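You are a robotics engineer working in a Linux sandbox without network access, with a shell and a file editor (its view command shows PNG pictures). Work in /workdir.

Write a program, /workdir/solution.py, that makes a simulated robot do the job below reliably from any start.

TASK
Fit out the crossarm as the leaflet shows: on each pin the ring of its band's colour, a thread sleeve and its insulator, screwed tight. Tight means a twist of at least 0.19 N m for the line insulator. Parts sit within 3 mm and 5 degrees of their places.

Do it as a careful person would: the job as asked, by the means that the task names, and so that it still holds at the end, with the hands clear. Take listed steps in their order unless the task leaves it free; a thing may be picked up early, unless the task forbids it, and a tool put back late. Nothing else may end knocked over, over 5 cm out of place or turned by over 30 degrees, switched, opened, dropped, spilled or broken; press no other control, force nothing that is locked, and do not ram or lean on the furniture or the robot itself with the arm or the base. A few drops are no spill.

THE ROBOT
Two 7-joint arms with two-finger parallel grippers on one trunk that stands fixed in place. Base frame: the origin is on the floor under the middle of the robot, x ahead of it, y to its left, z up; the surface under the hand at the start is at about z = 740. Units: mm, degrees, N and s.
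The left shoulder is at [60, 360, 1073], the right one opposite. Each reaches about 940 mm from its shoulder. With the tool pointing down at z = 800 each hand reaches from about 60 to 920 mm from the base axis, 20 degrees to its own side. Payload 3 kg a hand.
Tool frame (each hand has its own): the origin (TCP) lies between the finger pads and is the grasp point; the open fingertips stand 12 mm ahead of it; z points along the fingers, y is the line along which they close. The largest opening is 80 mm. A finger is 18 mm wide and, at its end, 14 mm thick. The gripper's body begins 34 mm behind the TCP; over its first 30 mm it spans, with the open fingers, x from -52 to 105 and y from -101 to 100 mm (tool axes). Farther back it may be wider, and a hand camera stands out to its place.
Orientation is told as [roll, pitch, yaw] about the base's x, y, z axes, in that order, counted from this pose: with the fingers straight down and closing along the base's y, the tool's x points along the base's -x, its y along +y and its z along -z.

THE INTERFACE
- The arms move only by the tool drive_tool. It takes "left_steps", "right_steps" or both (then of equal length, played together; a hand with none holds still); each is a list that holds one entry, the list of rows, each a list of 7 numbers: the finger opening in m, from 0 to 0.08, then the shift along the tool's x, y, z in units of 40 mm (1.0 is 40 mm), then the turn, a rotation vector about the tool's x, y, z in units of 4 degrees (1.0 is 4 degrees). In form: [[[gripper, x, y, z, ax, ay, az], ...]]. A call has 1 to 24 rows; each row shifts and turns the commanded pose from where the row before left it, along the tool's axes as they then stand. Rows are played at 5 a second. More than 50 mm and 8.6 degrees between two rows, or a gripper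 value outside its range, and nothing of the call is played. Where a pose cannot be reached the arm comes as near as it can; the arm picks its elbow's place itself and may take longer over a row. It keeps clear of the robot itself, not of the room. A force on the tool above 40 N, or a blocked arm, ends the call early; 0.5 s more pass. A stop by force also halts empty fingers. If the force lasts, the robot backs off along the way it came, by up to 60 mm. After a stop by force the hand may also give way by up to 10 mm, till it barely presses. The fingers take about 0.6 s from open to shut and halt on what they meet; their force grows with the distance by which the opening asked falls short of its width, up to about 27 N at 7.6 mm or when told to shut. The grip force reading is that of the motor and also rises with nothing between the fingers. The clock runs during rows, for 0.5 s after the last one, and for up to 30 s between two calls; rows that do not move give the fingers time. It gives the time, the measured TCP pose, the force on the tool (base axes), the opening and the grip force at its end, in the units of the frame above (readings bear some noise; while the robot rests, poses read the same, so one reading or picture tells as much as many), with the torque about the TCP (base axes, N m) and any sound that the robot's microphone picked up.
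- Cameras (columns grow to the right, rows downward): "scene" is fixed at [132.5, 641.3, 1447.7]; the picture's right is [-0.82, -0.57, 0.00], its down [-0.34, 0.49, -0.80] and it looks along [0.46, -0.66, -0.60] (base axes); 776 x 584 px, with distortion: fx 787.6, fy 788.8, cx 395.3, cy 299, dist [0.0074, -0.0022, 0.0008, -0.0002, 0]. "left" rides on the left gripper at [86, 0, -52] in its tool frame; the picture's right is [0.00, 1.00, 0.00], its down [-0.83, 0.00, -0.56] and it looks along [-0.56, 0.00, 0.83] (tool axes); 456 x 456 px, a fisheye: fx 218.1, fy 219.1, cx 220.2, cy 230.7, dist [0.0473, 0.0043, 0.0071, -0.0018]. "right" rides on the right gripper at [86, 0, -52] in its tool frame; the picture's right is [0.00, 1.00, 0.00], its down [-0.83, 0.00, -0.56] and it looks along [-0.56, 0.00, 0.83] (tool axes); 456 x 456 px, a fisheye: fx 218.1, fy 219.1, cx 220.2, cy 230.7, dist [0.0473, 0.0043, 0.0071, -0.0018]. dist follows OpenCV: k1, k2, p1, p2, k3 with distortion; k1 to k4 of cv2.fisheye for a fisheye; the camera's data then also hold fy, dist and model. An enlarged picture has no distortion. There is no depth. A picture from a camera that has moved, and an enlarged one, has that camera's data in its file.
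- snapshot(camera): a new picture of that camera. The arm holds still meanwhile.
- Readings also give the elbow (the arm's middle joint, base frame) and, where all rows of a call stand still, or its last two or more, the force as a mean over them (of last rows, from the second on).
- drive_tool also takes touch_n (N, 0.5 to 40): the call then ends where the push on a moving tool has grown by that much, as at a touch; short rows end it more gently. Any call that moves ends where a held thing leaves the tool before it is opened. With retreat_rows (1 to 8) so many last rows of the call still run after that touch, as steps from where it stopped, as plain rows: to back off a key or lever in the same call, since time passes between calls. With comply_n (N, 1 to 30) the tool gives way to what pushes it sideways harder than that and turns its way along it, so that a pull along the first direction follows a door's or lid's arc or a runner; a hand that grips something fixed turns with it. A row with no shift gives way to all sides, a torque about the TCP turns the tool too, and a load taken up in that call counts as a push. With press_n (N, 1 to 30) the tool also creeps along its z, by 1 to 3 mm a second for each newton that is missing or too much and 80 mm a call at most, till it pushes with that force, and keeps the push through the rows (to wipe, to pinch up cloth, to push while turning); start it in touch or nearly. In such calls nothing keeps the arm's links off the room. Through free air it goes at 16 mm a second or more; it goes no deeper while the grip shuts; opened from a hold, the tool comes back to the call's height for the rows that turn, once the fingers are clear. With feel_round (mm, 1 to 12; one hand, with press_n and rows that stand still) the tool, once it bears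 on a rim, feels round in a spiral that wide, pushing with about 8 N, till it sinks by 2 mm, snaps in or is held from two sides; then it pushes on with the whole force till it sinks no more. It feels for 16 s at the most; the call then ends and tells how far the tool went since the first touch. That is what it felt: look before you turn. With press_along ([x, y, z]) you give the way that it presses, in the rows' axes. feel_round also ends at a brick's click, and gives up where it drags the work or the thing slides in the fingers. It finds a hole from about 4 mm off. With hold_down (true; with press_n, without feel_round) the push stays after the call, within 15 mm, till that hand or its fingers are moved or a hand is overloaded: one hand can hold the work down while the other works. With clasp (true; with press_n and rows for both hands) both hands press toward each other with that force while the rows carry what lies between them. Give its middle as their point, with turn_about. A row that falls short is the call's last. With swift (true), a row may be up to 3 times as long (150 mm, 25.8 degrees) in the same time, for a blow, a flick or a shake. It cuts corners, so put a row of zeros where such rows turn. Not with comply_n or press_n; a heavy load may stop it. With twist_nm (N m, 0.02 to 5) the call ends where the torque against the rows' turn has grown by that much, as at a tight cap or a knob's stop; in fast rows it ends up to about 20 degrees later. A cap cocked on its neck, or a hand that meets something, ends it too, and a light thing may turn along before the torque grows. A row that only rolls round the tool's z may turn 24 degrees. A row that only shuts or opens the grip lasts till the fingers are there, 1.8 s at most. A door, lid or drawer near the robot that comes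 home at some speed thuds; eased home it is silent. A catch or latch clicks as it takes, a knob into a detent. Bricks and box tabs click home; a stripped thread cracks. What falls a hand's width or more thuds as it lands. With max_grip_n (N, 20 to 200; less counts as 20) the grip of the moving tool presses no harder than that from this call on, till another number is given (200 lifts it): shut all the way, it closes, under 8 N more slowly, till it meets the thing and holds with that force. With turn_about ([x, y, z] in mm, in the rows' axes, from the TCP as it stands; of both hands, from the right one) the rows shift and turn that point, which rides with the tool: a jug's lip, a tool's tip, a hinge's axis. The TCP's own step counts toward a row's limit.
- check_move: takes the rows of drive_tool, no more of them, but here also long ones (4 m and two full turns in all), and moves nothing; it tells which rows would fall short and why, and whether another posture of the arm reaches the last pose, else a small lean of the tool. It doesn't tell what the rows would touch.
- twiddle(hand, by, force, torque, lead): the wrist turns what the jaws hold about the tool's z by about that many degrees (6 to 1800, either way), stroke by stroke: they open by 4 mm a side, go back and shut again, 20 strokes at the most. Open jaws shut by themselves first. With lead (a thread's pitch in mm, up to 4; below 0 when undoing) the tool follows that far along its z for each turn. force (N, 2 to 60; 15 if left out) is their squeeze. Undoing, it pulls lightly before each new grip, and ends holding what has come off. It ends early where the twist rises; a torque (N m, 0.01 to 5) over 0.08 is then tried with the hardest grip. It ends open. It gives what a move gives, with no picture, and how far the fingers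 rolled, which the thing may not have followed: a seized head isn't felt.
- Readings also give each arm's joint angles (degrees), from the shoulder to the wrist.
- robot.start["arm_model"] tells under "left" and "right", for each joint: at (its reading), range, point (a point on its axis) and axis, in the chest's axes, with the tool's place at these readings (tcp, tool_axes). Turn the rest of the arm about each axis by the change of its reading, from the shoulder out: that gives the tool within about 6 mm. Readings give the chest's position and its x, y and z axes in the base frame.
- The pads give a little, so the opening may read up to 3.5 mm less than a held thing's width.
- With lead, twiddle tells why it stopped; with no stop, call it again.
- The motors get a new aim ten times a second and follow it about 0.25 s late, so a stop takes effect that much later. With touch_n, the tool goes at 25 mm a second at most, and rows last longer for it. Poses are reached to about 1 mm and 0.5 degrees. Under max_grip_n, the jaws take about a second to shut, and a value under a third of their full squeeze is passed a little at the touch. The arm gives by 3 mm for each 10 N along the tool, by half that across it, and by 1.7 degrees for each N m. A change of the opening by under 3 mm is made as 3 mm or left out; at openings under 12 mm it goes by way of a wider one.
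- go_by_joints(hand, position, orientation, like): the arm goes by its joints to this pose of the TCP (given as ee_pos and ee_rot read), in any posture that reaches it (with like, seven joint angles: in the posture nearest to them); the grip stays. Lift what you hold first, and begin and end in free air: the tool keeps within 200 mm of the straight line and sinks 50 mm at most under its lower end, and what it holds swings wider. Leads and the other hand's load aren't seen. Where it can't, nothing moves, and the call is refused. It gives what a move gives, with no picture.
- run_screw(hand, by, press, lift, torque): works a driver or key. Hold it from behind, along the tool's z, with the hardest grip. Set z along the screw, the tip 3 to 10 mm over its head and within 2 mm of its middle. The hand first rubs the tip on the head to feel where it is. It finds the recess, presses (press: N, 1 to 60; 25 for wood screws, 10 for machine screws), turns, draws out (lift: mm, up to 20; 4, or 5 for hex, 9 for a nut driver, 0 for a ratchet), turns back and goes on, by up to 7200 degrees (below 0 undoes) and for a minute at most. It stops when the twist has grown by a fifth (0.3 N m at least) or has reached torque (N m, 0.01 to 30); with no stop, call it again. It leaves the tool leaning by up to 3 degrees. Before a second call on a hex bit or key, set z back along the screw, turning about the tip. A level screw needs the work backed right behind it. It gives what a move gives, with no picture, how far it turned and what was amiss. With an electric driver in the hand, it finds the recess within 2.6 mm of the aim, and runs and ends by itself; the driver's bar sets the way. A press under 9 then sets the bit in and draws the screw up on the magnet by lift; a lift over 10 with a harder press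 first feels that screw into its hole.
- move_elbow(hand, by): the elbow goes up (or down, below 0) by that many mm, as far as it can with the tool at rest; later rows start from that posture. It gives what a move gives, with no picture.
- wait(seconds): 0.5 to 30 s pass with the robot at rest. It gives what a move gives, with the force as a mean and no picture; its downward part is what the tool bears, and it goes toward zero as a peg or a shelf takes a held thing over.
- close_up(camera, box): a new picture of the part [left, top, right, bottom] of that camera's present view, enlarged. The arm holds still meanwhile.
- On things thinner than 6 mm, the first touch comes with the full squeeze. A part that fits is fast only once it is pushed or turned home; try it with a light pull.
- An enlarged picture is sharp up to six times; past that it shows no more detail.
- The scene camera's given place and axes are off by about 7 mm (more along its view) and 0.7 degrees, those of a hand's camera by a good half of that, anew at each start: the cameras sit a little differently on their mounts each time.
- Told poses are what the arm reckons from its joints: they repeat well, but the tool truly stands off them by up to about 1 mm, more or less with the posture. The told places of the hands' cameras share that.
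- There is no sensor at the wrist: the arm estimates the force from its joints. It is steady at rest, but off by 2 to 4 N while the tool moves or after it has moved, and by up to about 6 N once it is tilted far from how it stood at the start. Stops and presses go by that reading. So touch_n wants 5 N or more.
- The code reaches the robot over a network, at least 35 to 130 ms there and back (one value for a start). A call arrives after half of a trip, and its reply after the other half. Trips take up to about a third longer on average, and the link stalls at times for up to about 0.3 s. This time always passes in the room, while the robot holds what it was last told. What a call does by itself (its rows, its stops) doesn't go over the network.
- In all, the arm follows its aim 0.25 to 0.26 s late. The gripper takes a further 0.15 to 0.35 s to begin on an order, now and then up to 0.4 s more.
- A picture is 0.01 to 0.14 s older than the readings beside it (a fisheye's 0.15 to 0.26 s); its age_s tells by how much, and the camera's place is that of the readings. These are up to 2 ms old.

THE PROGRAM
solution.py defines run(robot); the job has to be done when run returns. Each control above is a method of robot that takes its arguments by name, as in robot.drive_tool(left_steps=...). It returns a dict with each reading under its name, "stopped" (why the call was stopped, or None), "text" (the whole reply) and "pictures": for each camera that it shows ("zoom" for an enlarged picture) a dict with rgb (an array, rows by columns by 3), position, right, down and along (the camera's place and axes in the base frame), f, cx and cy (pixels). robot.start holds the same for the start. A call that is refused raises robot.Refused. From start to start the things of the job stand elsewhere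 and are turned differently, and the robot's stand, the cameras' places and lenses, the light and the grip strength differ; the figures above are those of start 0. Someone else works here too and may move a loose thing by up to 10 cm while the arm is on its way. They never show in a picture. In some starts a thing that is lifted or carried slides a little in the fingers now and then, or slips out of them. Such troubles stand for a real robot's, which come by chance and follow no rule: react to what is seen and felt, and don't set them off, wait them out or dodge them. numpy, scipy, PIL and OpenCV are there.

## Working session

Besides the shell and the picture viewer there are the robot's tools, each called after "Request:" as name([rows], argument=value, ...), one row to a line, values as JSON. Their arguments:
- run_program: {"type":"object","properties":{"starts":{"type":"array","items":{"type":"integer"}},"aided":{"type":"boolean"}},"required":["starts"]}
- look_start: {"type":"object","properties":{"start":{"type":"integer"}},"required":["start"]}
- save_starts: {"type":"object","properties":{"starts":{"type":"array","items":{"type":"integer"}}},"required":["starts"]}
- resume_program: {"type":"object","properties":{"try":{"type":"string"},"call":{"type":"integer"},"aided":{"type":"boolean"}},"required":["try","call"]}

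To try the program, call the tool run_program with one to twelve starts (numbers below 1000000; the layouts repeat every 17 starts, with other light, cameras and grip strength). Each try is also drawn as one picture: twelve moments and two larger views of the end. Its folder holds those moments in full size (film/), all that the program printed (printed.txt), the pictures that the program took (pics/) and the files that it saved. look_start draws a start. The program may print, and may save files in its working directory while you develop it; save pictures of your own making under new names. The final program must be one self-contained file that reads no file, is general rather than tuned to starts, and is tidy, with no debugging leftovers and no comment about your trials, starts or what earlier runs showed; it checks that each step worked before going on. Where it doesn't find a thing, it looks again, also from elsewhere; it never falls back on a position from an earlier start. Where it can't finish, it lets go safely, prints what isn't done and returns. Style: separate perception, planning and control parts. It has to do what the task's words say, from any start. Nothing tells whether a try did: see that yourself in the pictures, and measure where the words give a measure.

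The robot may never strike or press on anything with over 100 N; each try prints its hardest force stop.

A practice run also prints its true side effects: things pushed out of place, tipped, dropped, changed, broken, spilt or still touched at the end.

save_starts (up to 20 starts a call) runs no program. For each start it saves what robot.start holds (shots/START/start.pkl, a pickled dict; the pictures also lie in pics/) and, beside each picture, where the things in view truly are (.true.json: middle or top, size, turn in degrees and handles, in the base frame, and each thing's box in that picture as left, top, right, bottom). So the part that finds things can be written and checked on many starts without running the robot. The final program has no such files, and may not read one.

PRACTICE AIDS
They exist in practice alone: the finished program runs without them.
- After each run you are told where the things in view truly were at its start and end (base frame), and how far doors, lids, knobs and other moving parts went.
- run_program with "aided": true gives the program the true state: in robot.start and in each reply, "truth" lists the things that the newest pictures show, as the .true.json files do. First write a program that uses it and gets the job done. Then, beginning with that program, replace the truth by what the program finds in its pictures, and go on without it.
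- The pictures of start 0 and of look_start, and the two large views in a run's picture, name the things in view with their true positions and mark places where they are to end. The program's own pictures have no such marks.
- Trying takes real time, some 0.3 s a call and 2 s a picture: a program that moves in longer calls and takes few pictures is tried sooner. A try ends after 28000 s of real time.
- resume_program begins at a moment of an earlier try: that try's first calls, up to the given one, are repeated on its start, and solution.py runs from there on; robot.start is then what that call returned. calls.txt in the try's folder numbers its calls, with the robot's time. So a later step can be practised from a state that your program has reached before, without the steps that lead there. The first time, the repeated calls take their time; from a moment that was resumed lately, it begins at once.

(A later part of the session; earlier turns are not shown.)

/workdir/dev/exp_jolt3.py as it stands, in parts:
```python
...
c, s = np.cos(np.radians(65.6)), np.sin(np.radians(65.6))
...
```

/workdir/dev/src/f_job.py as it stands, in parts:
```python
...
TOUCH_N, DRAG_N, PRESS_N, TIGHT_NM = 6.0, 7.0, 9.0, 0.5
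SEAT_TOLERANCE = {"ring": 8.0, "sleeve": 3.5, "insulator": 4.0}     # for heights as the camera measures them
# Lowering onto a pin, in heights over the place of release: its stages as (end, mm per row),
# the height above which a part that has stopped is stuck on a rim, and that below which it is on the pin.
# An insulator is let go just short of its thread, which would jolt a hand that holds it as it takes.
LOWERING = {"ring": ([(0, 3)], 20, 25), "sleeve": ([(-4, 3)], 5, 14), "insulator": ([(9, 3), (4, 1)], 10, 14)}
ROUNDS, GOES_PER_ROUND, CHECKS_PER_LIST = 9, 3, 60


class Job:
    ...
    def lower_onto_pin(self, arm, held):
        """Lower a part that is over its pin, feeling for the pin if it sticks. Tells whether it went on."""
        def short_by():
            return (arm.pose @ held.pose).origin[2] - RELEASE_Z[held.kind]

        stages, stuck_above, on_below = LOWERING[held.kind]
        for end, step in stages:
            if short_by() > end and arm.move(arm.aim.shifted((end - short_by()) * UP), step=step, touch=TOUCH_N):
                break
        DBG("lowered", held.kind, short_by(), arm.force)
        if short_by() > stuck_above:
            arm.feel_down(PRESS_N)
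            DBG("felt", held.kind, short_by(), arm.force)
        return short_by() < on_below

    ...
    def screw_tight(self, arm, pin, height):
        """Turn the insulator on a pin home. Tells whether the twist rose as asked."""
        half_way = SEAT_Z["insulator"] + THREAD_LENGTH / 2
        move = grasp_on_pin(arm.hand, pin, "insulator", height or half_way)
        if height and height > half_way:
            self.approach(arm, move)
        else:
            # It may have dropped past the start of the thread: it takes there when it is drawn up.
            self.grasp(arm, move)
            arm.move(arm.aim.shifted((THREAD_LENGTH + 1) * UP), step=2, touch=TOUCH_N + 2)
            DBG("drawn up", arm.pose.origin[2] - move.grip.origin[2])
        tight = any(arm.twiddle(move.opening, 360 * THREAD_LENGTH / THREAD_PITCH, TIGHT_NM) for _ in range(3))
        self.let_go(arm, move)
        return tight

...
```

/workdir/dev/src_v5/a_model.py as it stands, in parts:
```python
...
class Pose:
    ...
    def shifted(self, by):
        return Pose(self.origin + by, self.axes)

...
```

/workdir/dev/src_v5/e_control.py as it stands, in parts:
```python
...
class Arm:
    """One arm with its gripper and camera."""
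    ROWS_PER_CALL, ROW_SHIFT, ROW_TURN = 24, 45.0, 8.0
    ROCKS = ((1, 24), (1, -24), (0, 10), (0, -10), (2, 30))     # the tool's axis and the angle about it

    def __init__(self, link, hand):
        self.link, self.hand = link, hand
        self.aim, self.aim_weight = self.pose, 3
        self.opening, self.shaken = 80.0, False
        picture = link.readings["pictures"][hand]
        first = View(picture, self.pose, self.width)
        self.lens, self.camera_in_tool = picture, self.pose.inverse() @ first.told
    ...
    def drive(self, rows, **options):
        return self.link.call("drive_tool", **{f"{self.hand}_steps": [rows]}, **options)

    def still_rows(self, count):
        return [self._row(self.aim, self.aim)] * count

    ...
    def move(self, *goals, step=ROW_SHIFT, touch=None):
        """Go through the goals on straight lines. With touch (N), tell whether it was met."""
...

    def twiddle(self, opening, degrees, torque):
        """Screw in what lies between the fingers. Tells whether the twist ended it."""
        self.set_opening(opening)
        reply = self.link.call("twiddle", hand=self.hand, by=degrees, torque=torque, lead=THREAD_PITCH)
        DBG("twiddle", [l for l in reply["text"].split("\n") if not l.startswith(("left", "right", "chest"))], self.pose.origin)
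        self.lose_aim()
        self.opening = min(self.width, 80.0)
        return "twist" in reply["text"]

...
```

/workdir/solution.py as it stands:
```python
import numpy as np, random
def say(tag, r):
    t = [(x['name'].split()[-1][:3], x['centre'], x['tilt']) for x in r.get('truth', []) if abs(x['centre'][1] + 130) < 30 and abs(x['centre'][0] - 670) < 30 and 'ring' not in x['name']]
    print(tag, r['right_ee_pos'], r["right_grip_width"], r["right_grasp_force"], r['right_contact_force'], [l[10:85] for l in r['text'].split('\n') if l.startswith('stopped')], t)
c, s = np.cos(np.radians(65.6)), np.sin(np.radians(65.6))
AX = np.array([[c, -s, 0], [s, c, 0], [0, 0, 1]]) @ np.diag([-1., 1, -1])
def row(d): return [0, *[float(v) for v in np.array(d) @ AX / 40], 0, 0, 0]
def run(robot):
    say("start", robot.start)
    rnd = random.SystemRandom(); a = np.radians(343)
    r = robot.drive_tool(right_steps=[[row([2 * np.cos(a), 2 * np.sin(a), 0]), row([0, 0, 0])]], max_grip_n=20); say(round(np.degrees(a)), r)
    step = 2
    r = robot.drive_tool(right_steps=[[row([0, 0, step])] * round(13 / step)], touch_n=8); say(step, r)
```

Request:
resume_program(try="065_start213", call=307, aided=true)

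```text
start 213: the program ran to its end; ended at 697 s after 2 calls; force stops 0; side effects: arm insulator3 is still touched; picture: runs/070_start213/film.png
truly, at the start (base frame, mm): phase ring middle [491.0, -72.0, 748.0], turned -116.0 degrees; thread sleeve middle [752.0, -258.0, 755.0], turned 50.0 degrees; phase ring middle [805.0, -46.0, 748.0], turned 179.0 degrees; thread sleeve middle [610.0, -86.0, 755.0], turned 125.0 degrees; phase ring middle [632.0, 77.0, 748.0], turned 17.0 degrees; thread sleeve middle [566.0, -93.0, 755.0], turned 18.0 degrees; phase ring middle [612.0, -325.0, 748.0], turned 62.0 degrees; thread sleeve middle [711.0, -105.0, 755.0], turned 12.0 degrees; line insulator middle [834.0, 281.0, 782.0], turned -82.0 degrees; line insulator middle [787.0, -163.0, 782.0], turned -11.0 degrees; line insulator middle [737.0, -355.0, 782.0], turned 131.0 degrees; line insulator middle [747.0, 53.0, 782.0], turned 129.0 degrees
truly, at the end (base frame, mm): phase ring middle [670.0, 70.0, 806.0], turned 157.0 degrees; phase ring middle [670.0, -130.0, 806.0], turned 89.0 degrees; phase ring middle [671.0, -330.0, 806.0], turned 93.0 degrees; line insulator middle [670.0, 270.0, 866.0], turned -94.0 degrees; line insulator middle [670.0, 70.0, 866.0], turned 23.0 degrees; line insulator middle [670.0, -130.0, 878.0], turned 174.0 degrees; line insulator middle [371.0, 0.0, 782.0], turned 84.0 degrees; leaflet middle [968.0, -40.0, 873.0], turned -90.0 degrees
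start [670.1, -131.3, 890.1] 50.0 43.1 [0.0, 0.1, 0.5] [] [('ins', [671.0, -130.0, 866.0], 0)]
343 [671.2, -131.3, 889.8] 50.0 21.2 [-2.7, -1.1, 0.9] [] [('ins', [672.0, -130.0, 866.0], 0)]
2 [670.4, -129.9, 899.0] 50.0 21.0 [-5.0, 0.3, -0.9] [' row 6 (right hand): the force on the tool changed by as much as was asked;'] [('ins', [670.0, -130.0, 878.0], 0)]
```

```bash
cd /workdir/dev; python3 - <<'EOF'
p='src/f_job.py'; s=open(p).read()
def rep(a,b):
    global s
    assert s.count(a)==1,(a,s.count(a)); s=s.replace(a,b)
rep('''            arm.move(arm.aim.shifted((THREAD_LENGTH + 1) * UP), step=2, touch=TOUCH_N + 2)
''','''            arm.draw_up(THREAD_LENGTH + 1, TOUCH_N + 2)
''')
open(p,'w').write(s)
p='src/e_control.py'; s=open(p).read()
rep('''    def twiddle(self, opening''','''    def draw_up(self, by, force):
        """Lift what is held till it catches, with a grip so light that it gives when it does."""
        self.drive(self.still_rows(3), max_grip_n=self.LIGHT_GRIP_N)
        try:
            self.move(self.aim.shifted(by * UP), step=2, touch=force)
        finally:
            self.drive(self.still_rows(1), max_grip_n=self.FULL_GRIP_N)

    def twiddle(self, opening''')
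rep('''    ROCKS = (''','''    LIGHT_GRIP_N, FULL_GRIP_N = 20, 200
    ROCKS = (''')
open(p,'w').write(s)
EOF
echo "insulator lowerings / felt:"; cat ../runs/0[34]*/debug.txt ../runs/065*/debug.txt | grep -c "lowered insulator"; grep "felt insulator" -B2 ../runs/0[234]*/debug.txt | cut -c1-170; cat ../runs/04[2479]*/debug.txt | grep "lowered insulator" | awk '{print int($4+0.5)}' | sort -n | uniq -c | tr '\n' ';'; echo; awk '{printf "%s|", $1" "$2" "substr($4,1,5)} NR%12==0{print ""}' ../runs/048_start200/calls.txt | sed -n 13,27p
```

```text
insulator lowerings / felt:
172
../runs/022_start14/debug.txt-[303] hold white 0.61 [0.99 0.   0.17] 0  T:[0.6, 0.3, -0.7]/0 0
../runs/022_start14/debug.txt-[308] lowered insulator True 20.79 [-1.3  0.  -3.2]
../runs/022_start14/debug.txt:[309] felt insulator 6.81 [-1.6 -0.4 -2.6]
--
../runs/023_start11/debug.txt-[495] hold brown 0.19 [ 0.92 -0.   17.07] 27 MOVED T:[21.5, -11.2, 14.7]/70 0
../runs/023_start11/debug.txt-[498] lowered insulator True 7.81 [ 2.9  1.1 -3.1]
../runs/023_start11/debug.txt:[499] felt insulator 7.11 [ 2.8 -2.3  6. ]
--
../runs/023_start19/debug.txt-[461] hold brown 0.31 [-0.  -0.7  0. ] 0  T:[16.2, -14.7, 15.2]/61 0
../runs/023_start19/debug.txt-[464] lowered insulator True 6.13 [ 2.6 -0.7  0.9]
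../runs/023_start19/debug.txt:[465] felt insulator 2.44 [ 2.6 -0.5  8.8]
--
../runs/024_start22/debug.txt-[381] hold brown 0.66 [0. 0. 0.] 0  T:[0.4, 0.2, -0.1]/0 0
../runs/024_start22/debug.txt-[384] lowered insulator True 6.7 [ 0.7 -0.4 -2.9]
../runs/024_start22/debug.txt:[385] felt insulator 0.5 [ 0.9  0.2 -1.8]
--
../runs/025_start34/debug.txt-[343] hold brown 0.66 [ 0. -0. -1.] 0  T:[-0.6, -2.2, 0.3]/0 0
../runs/025_start34/debug.txt-[345] lowered insulator True 21.0 [ 0.5 -0.1 -1.2]
../runs/025_start34/debug.txt:[346] felt insulator 11.63 [ 1.  -0.3 -1.7]
--
../runs/025_start42/debug.txt-[253] hold brown 0.67 [ 0. -0.  0.] 0  T:[-0.7, 0.7, -0.2]/0 0
../runs/025_start42/debug.txt-[258] lowered insulator True 17.6 [ 3.   0.1 -3. ]
../runs/025_start42/debug.txt:[259] felt insulator 0.4 [ 3.3 -0.3  5.8]
--
../runs/032_start45/debug.txt-[235] hold brown 0.88 [0. 0. 0.] 0  T:[-0.2, -0.1, 0.1]/0 0
../runs/032_start45/debug.txt-[236] lowered insulator 5.2 [-0.7  0.4 -2.7]
../runs/032_start45/debug.txt:[237] felt insulator 5.1 [ 0.7 -0.1 -3.2]
--
../runs/032_start48/debug.txt-[352] hold brown 0.87 [0. 0. 0.] 0  T:[1.3, 1.3, 0.8]/2 0
../runs/032_start48/debug.txt-[354] lowered insulator 21.1 [-1.7 -2.8 -4.1]
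../runs/032_start48/debug.txt:[355] felt insulator -0.4 [6.9 8.3 0.7]
--
../runs/032_start51/debug.txt-[259] hold brown 0.91 [0. 0. 0.] 0  T:[-0.3, 0.3, 0.4]/0 0
../runs/032_start51/debug.txt-[260] lowered insulator 7.8 [-2.   0.7 -0.2]
../runs/032_start51/debug.txt:[261] felt insulator 1.62 [-2.5  0.9  0.7]
--
../runs/047_start116/debug.txt-[337] hold white 1.0 [0. 0. 0.] 0  T:[0.6, 0.2, -0.7]/0 0
../runs/047_start116/debug.txt-[338] lowered insulator 21.3 [-0.8 -0.1 -2.9]
../runs/047_start116/debug.txt:[339] felt insulator 13.63 [-1.2 -1.2 -1.2]
--
../runs/047_start118/debug.txt-[264] hold brown 0.91 [0. 0. 0.] 0  T:[0.5, -0.9, 0.4]/0 0
../runs/047_start118/debug.txt-[267] lowered insulator 16.6 [-0.5  0.8 -3.9]
../runs/047_start118/debug.txt:[268] felt insulator 0.5 [-9.2 -8.4  8. ]
      1 -2;     41 0;     41 1;      6 2;     15 3;      1 17;      1 21;
145 264.0 drive|146 269.4 drive|147 271.0 drive|148 271.2 close|149 276.1 drive|150 277.3 drive|151 278.3 drive|152 279.8 drive|153 279.9 close|154 284.7 drive|155 284.9 check|156 288.1 drive|
157 288.2 snaps|158 288.5 close|159 289.6 check|160 290.6 drive|161 291.4 drive|162 296.0 drive|163 297.4 drive|164 301.0 drive|165 301.2 close|166 302.6 drive|167 303.6 drive|168 307.5 drive|
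169 308.5 drive|170 309.5 drive|171 310.5 drive|172 310.6 close|173 311.7 check|174 314.7 drive|175 314.8 snaps|176 315.1 close|177 316.1 check|178 317.0 drive|179 321.6 drive|180 322.7 drive|
181 323.9 drive|182 326.4 drive|183 327.6 drive|184 329.1 drive|185 330.5 drive|186 330.6 snaps|187 331.5 check|188 333.8 drive|189 333.9 snaps|190 334.1 close|191 334.3 check|192 337.7 drive|
193 337.8 close|194 338.5 check|195 341.1 drive|196 341.2 close|197 341.9 check|198 343.1 drive|199 345.7 drive|200 350.3 drive|201 351.7 drive|202 357.1 drive|203 358.6 drive|204 358.7 close|
205 359.9 drive|206 361.0 drive|207 363.1 drive|208 380.3 drive|209 381.3 drive|210 381.4 close|211 383.6 drive|212 400.8 drive|213 401.9 drive|214 403.1 drive|215 403.2 close|216 404.5 drive|
217 405.5 drive|218 406.5 drive|219 407.6 drive|220 409.4 drive|221 426.6 drive|222 432.1 drive|223 432.9 drive|224 434.1 drive|225 434.2 close|226 435.5 drive|227 436.6 drive|228 437.6 drive|
229 438.6 drive|230 443.5 drive|231 444.5 drive|232 446.3 drive|233 447.4 drive|234 448.2 drive|235 449.0 drive|236 449.9 drive|237 451.1 drive|238 452.8 drive|239 452.9 snaps|240 454.5 drive|
241 456.7 drive|242 461.7 go_by|243 461.9 check|244 465.5 drive|245 465.6 snaps|246 465.9 close|247 466.7 check|248 468.4 drive|249 470.3 drive|250 474.5 drive|251 475.5 drive|252 476.5 drive|
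253 477.9 drive|254 481.9 drive|255 482.1 close|256 483.4 drive|257 484.4 drive|258 485.5 drive|259 486.5 drive|260 490.5 drive|261 491.7 drive|262 492.7 drive|263 493.9 drive|264 494.0 close|
265 499.0 drive|266 499.2 check|267 502.8 drive|268 502.9 snaps|269 503.2 close|270 503.6 check|271 504.8 drive|272 505.8 drive|273 510.4 drive|274 511.4 drive|275 512.7 drive|276 515.7 drive|
277 515.8 close|278 517.1 drive|279 518.1 drive|280 519.1 drive|281 523.2 drive|282 524.4 drive|283 525.4 drive|284 526.6 drive|285 526.8 close|286 531.2 drive|287 531.4 check|288 536.2 drive|
289 536.3 snaps|290 536.6 close|291 536.8 check|292 539.4 drive|293 539.5 close|294 540.3 check|295 542.9 drive|296 543.0 close|297 548.1 check|298 553.5 drive|299 554.8 drive|300 559.4 drive|
301 560.4 drive|302 561.6 drive|303 567.1 drive|304 567.9 drive|305 568.0 close|306 573.2 drive|307 574.5 drive|308 576.3 drive|309 581.8 drive|310 586.9 go_by|311 587.0 check|312 590.5 drive|
313 590.6 snaps|314 590.9 close|315 591.1 check|316 593.7 drive|317 593.8 close|318 594.7 check|319 596.5 drive|320 596.7 close|321 597.1 check|322 599.9 drive|323 604.6 drive|324 605.8 drive|
```

View /workdir/runs/048_start200/film.png

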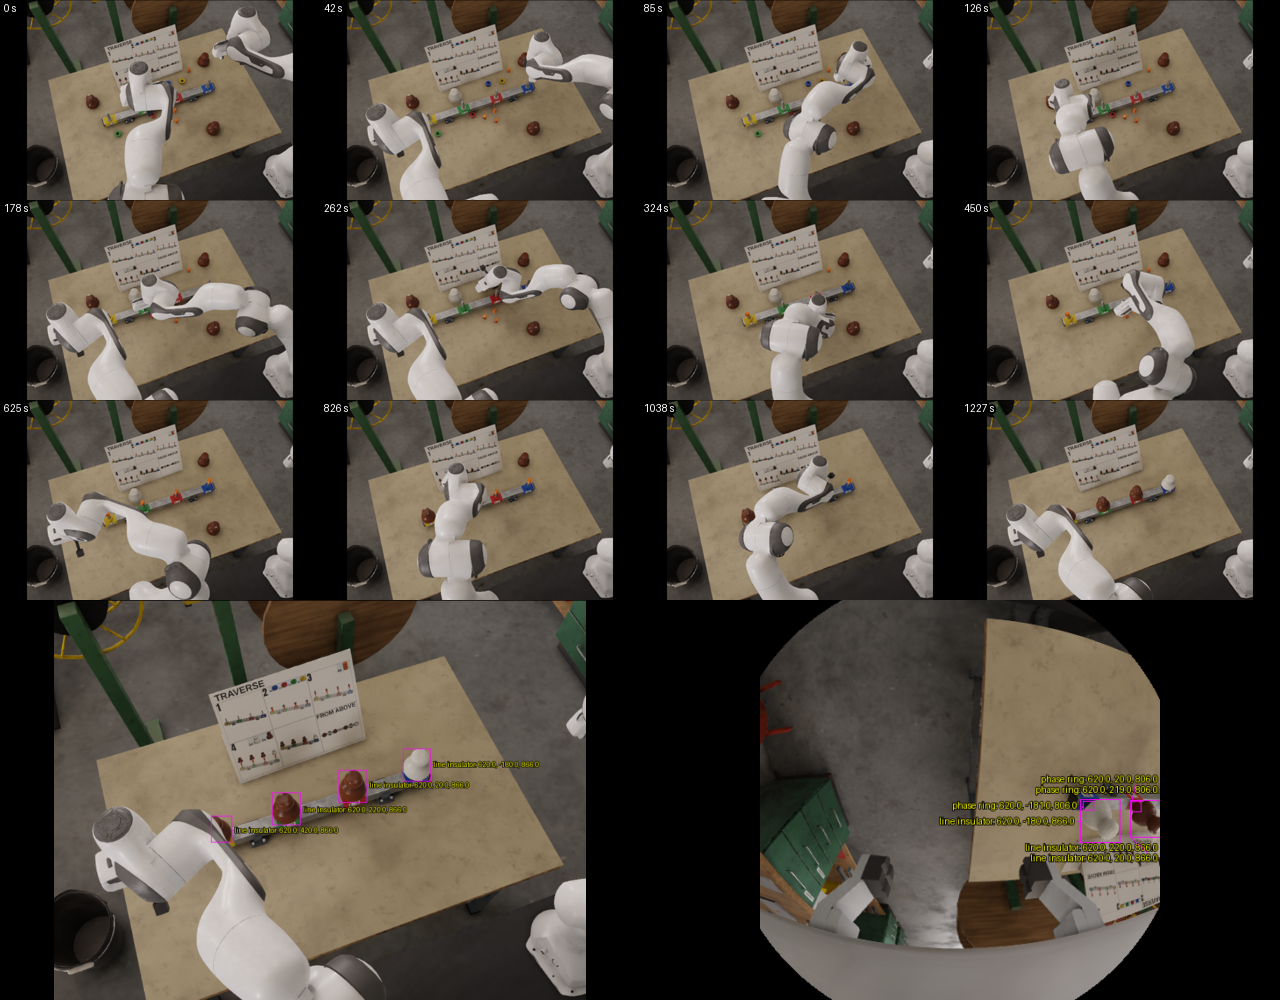

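```bash
cd /workdir/dev; python3 - <<'EOF'
p='src/f_job.py'; s=open(p).read()
def rep(a,b):
    global s
    assert s.count(a)==1,(a,s.count(a)); s=s.replace(a,b)
rep('''LOWERING = {"ring": ([(0, 3)], 20, 25), "sleeve": ([(-4, 3)], 5, 14), "insulator": ([(9, 3), (4, 1)], 10, 14)}
''','''LOWERING = {"ring": ([(0, 3)], 20, 25), "sleeve": ([(-4, 3)], 5, 14),
            "insulator": (3 * [(9, 3)] + 2 * [(4, 1)], 10, 14)}
''')
rep('''            if short_by() > end and arm.move(arm.aim.shifted((end - short_by()) * UP), step=step, touch=TOUCH_N):
                break
''','''            if short_by() > end + 1:
                arm.move(arm.aim.shifted((end - short_by()) * UP), step=step, touch=TOUCH_N)
''')
rep('''# Lowering onto a pin, in heights over the place of release: its stages as (end, mm per row),
''','''# Lowering onto a pin, in heights over the place of release: its goes as (end, mm per row), each ended by a touch,
''')
rep("stages, stuck_above","goes, stuck_above"); rep("for end, step in stages","for end, step in goes")
open(p,'w').write(s)
EOF
cat mont.py; python3 - <<'EOF'
import glob,cv2,sys
sys.path.insert(0,'/workdir/dev')
from mont import mont
d='/workdir/runs/048_start200'
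calls=[l.split() for l in open(d+'/calls.txt')]
pc=[int(c[0]) for c in calls if c[3] in('snapshot','close_up')]
fs=sorted(glob.glob(d+'/pics/*.png'),key=lambda f:int(f.split('/')[-1].split('_')[0]))
fs=fs[len(fs)-len(pc):]
m=dict(zip(pc,fs))
ims=[]
for c in (190,193,196,204,210,215,225,246):
    im=cv2.resize(cv2.imread(m[c]),(300,300)); cv2.putText(im,str(c),(5,20),0,0.6,(255,255,255),2); ims.append(im); print(c,m[c][-14:],end='; ')
import numpy as np
cv2.imwrite('/tmp/m.png',np.vstack([np.hstack(ims[:4]),np.hstack(ims[4:])]))
EOF
```

```text
import sys,cv2,numpy as np,pickle
def mont(ims,cols,size,out='/tmp/m.png',labels=None):
    t=[]
    for k,i in enumerate(ims):
        s=size/max(i.shape[:2]); i=cv2.resize(i,(int(i.shape[1]*s),int(i.shape[0]*s)),interpolation=cv2.INTER_AREA if s<1 else cv2.INTER_CUBIC)
        i=np.pad(i,((0,size-i.shape[0]),(0,size-i.shape[1]),(0,0)))
        cv2.putText(i,str(labels[k] if labels is not None else k),(4,16),0,0.55,(255,0,255),2); t.append(i)
    while len(t)%cols: t.append(np.zeros_like(t[0]))
    cv2.imwrite(out,np.vstack([np.hstack(t[r:r+cols]) for r in range(0,len(t),cols)]))
if __name__=='__main__':
    log=pickle.load(open(sys.argv[1]+'/log.pkl','rb')); ids=eval(sys.argv[2]) if sys.argv[2]!='all' else range(len(log))
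    mont([log[i][1]['rgb'][...,::-1].copy() for i in ids],int(sys.argv[3]),int(sys.argv[4]),labels=list(ids))
190 s/224_zoom.png; 193 s/227_zoom.png; 196 s/231_zoom.png; 204 s/239_zoom.png; 210 s/247_zoom.png; 215 s/253_zoom.png; 225 s/264_zoom.png; 246 s/286_zoom.png; 
```

View /tmp/m.png

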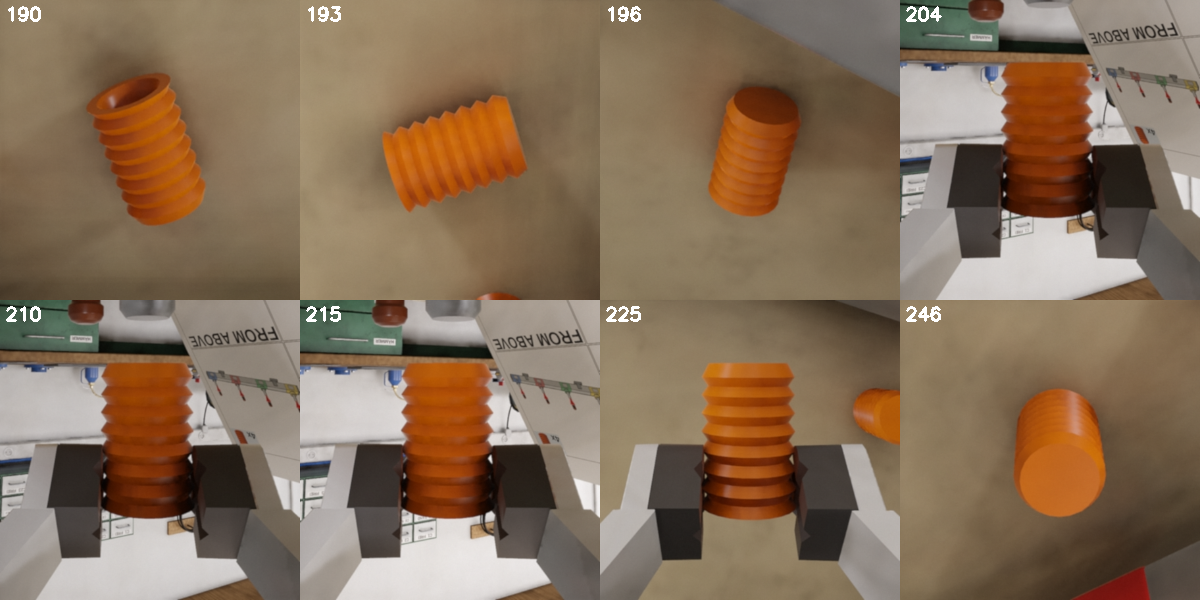

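```bash
cd /workdir/dev; ls -la . src; wc -l src/*.py; cat build.sh
```

```text
.:
total 262860
drwxr-xr-x 8 agent agent     4096 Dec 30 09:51 .
drwxr-xr-x 7 agent agent     4096 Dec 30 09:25 ..
-rw-r--r-- 1 agent agent 39352263 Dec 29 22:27 bores.pkl
-rwxr-xr-x 1 agent agent      251 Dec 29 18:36 build.sh
-rw-r--r-- 1 agent agent     1226 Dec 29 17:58 e1.py
-rw-r--r-- 1 agent agent     2219 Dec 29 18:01 e2.py
-rw-r--r-- 1 agent agent      566 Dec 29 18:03 e3.py
-rw-r--r-- 1 agent agent      911 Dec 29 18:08 e4.py
-rw-r--r-- 1 agent agent     1432 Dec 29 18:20 e5.py
-rw-r--r-- 1 agent agent     1444 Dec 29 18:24 e6.py
-rw-r--r-- 1 agent agent      812 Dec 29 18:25 e7.py
-rw-r--r-- 1 agent agent      394 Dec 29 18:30 e8.py
-rw-r--r-- 1 agent agent     2763 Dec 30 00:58 exp_cling.py
-rw-r--r-- 1 agent agent     2583 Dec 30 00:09 exp_cling2.py
-rw-r--r-- 1 agent agent     1428 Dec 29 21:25 exp_drop.py
-rw-r--r-- 1 agent agent      521 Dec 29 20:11 exp_head.py
-rw-r--r-- 1 agent agent     1888 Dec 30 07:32 exp_jolt.py
-rw-r--r-- 1 agent agent      862 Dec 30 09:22 exp_jolt2.py
-rw-r--r-- 1 agent agent      977 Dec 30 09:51 exp_jolt3.py
-rw-r--r-- 1 agent agent      769 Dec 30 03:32 exp_near.py
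-rw-r--r-- 1 agent agent     2357 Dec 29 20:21 exp_slip.py
-rw-r--r-- 1 agent agent     1259 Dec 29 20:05 exp_thread.py
-rw-r--r-- 1 agent agent     1083 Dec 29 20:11 exp_thread2.py
-rw-r--r-- 1 agent agent     1163 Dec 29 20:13 exp_tight.py
-rw-r--r-- 1 agent agent    91025 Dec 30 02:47 final_v1.py
-rw-r--r-- 1 agent agent    92244 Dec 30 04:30 final_v2.py
-rw-r--r-- 1 agent agent 50605280 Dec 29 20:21 holds_017.pkl
-rw-r--r-- 1 agent agent 31863715 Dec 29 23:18 holds_021.pkl
-rw-r--r-- 1 agent agent 64976682 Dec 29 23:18 holds_022.pkl
-rw-r--r-- 1 agent agent 81845013 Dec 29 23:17 holds_025.pkl
-rw-r--r-- 1 agent agent     2589 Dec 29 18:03 lib0.py
-rw-r--r-- 1 agent agent     1388 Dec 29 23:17 mk_holds.py
-rw-r--r-- 1 agent agent      844 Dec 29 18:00 mont.py
-rw-r--r-- 1 agent agent     2716 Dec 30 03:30 rp.py
drwxr-xr-x 2 agent agent     4096 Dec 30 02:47 src
drwxr-xr-x 2 agent agent     4096 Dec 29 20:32 src_v1
drwxr-xr-x 2 agent agent     4096 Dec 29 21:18 src_v2
drwxr-xr-x 2 agent agent     4096 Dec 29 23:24 src_v3
drwxr-xr-x 2 agent agent     4096 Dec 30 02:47 src_v4
drwxr-xr-x 2 agent agent     4096 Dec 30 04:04 src_v5
-rw-r--r-- 1 agent agent      529 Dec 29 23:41 stops.py
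-rw-r--r-- 1 agent agent      370 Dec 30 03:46 sumup.py
-rw-r--r-- 1 agent agent     1488 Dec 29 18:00 t1.py
-rw-r--r-- 1 agent agent     1180 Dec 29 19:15 t10.py
-rw-r--r-- 1 agent agent      263 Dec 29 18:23 t2.py
-rw-r--r-- 1 agent agent      849 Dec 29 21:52 t20.py
-rw-r--r-- 1 agent agent      701 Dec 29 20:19 t21.py
-rw-r--r-- 1 agent agent      594 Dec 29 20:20 t22.py
-rw-r--r-- 1 agent agent      211 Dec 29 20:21 t23.py
-rw-r--r-- 1 agent agent     2330 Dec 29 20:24 t24.py
-rw-r--r-- 1 agent agent      841 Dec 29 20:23 t25.py
-rw-r--r-- 1 agent agent     1851 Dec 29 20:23 t26.py
-rw-r--r-- 1 agent agent      600 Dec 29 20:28 t27.py
-rw-r--r-- 1 agent agent     1954 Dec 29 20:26 t28.py
-rw-r--r-- 1 agent agent      183 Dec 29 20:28 t29.py
-rw-r--r-- 1 agent agent     2353 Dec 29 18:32 t3.py
-rw-r--r-- 1 agent agent     1854 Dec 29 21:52 t30.py
-rw-r--r-- 1 agent agent      697 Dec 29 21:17 t31.py
-rw-r--r-- 1 agent agent     1731 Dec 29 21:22 t32.py
-rw-r--r-- 1 agent agent      699 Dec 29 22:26 t33.py
-rw-r--r-- 1 agent agent     1044 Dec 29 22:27 t34.py
-rw-r--r-- 1 agent agent     1225 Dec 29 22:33 t35.py
-rw-r--r-- 1 agent agent     1121 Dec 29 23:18 t36.py
-rw-r--r-- 1 agent agent      642 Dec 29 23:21 t37.py
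-rw-r--r-- 1 agent agent     1416 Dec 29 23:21 t38.py
-rw-r--r-- 1 agent agent     1445 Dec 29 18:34 t4.py
-rw-r--r-- 1 agent agent      685 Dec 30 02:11 t40.py
-rw-r--r-- 1 agent agent      437 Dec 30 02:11 t41.py
-rw-r--r-- 1 agent agent      986 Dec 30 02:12 t42.py
-rw-r--r-- 1 agent agent      537 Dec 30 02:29 t43.py
-rw-r--r-- 1 agent agent      344 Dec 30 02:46 t44.py
-rw-r--r-- 1 agent agent      753 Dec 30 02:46 t45.py
-rw-r--r-- 1 agent agent     1167 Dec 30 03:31 t46.py
-rw-r--r-- 1 agent agent      435 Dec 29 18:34 t5.py
-rw-r--r-- 1 agent agent      851 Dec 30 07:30 t50.py
-rw-r--r-- 1 agent agent      891 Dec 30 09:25 t51.py
-rw-r--r-- 1 agent agent      918 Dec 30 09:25 t52.py
-rw-r--r-- 1 agent agent      832 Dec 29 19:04 t6.py
-rw-r--r-- 1 agent agent     1706 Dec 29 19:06 t7.py
-rw-r--r-- 1 agent agent      861 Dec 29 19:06 t8.py
-rw-r--r-- 1 agent agent     1801 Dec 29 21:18 t9.py
-rw-r--r-- 1 agent agent      246 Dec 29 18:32 truth.py
-rw-r--r-- 1 agent agent     1474 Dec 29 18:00 vis.py
-rw-r--r-- 1 agent agent     1400 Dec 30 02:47 wrap.py
-rw-r--r-- 1 agent agent     1168 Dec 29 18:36 x1.py
-rw-r--r-- 1 agent agent     1873 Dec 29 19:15 x2.py
-rw-r--r-- 1 agent agent      929 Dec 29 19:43 x3.py

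src:
total 116
drwxr-xr-x 2 agent agent  4096 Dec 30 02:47 .
drwxr-xr-x 8 agent agent  4096 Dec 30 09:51 ..
-rw-r--r-- 1 agent agent  9647 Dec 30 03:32 a_model.py
-rw-r--r-- 1 agent agent 13171 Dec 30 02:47 b_view.py
-rw-r--r-- 1 agent agent  6923 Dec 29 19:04 c_edges.py
-rw-r--r-- 1 agent agent  9693 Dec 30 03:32 c_parts.py
-rw-r--r-- 1 agent agent 24299 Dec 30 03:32 d_plan.py
-rw-r--r-- 1 agent agent 10827 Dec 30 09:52 e_control.py
-rw-r--r-- 1 agent agent 21144 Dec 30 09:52 f_job.py
  252 src/a_model.py
  256 src/b_view.py
  128 src/c_edges.py
  175 src/c_parts.py
  509 src/d_plan.py
  238 src/e_control.py
  430 src/f_job.py
 1988 total
#!/bin/bash
# build.sh [final | experiment.py]
cd /workdir/dev
if [ "$1" = final ]; then cat src/*.py | grep -v '^ *DBG(' > ../solution.py
else cat src/*.py $1 wrap.py > ../solution.py; fi
python3 -m py_compile ../solution.py && rm -rf ../__pycache__
```

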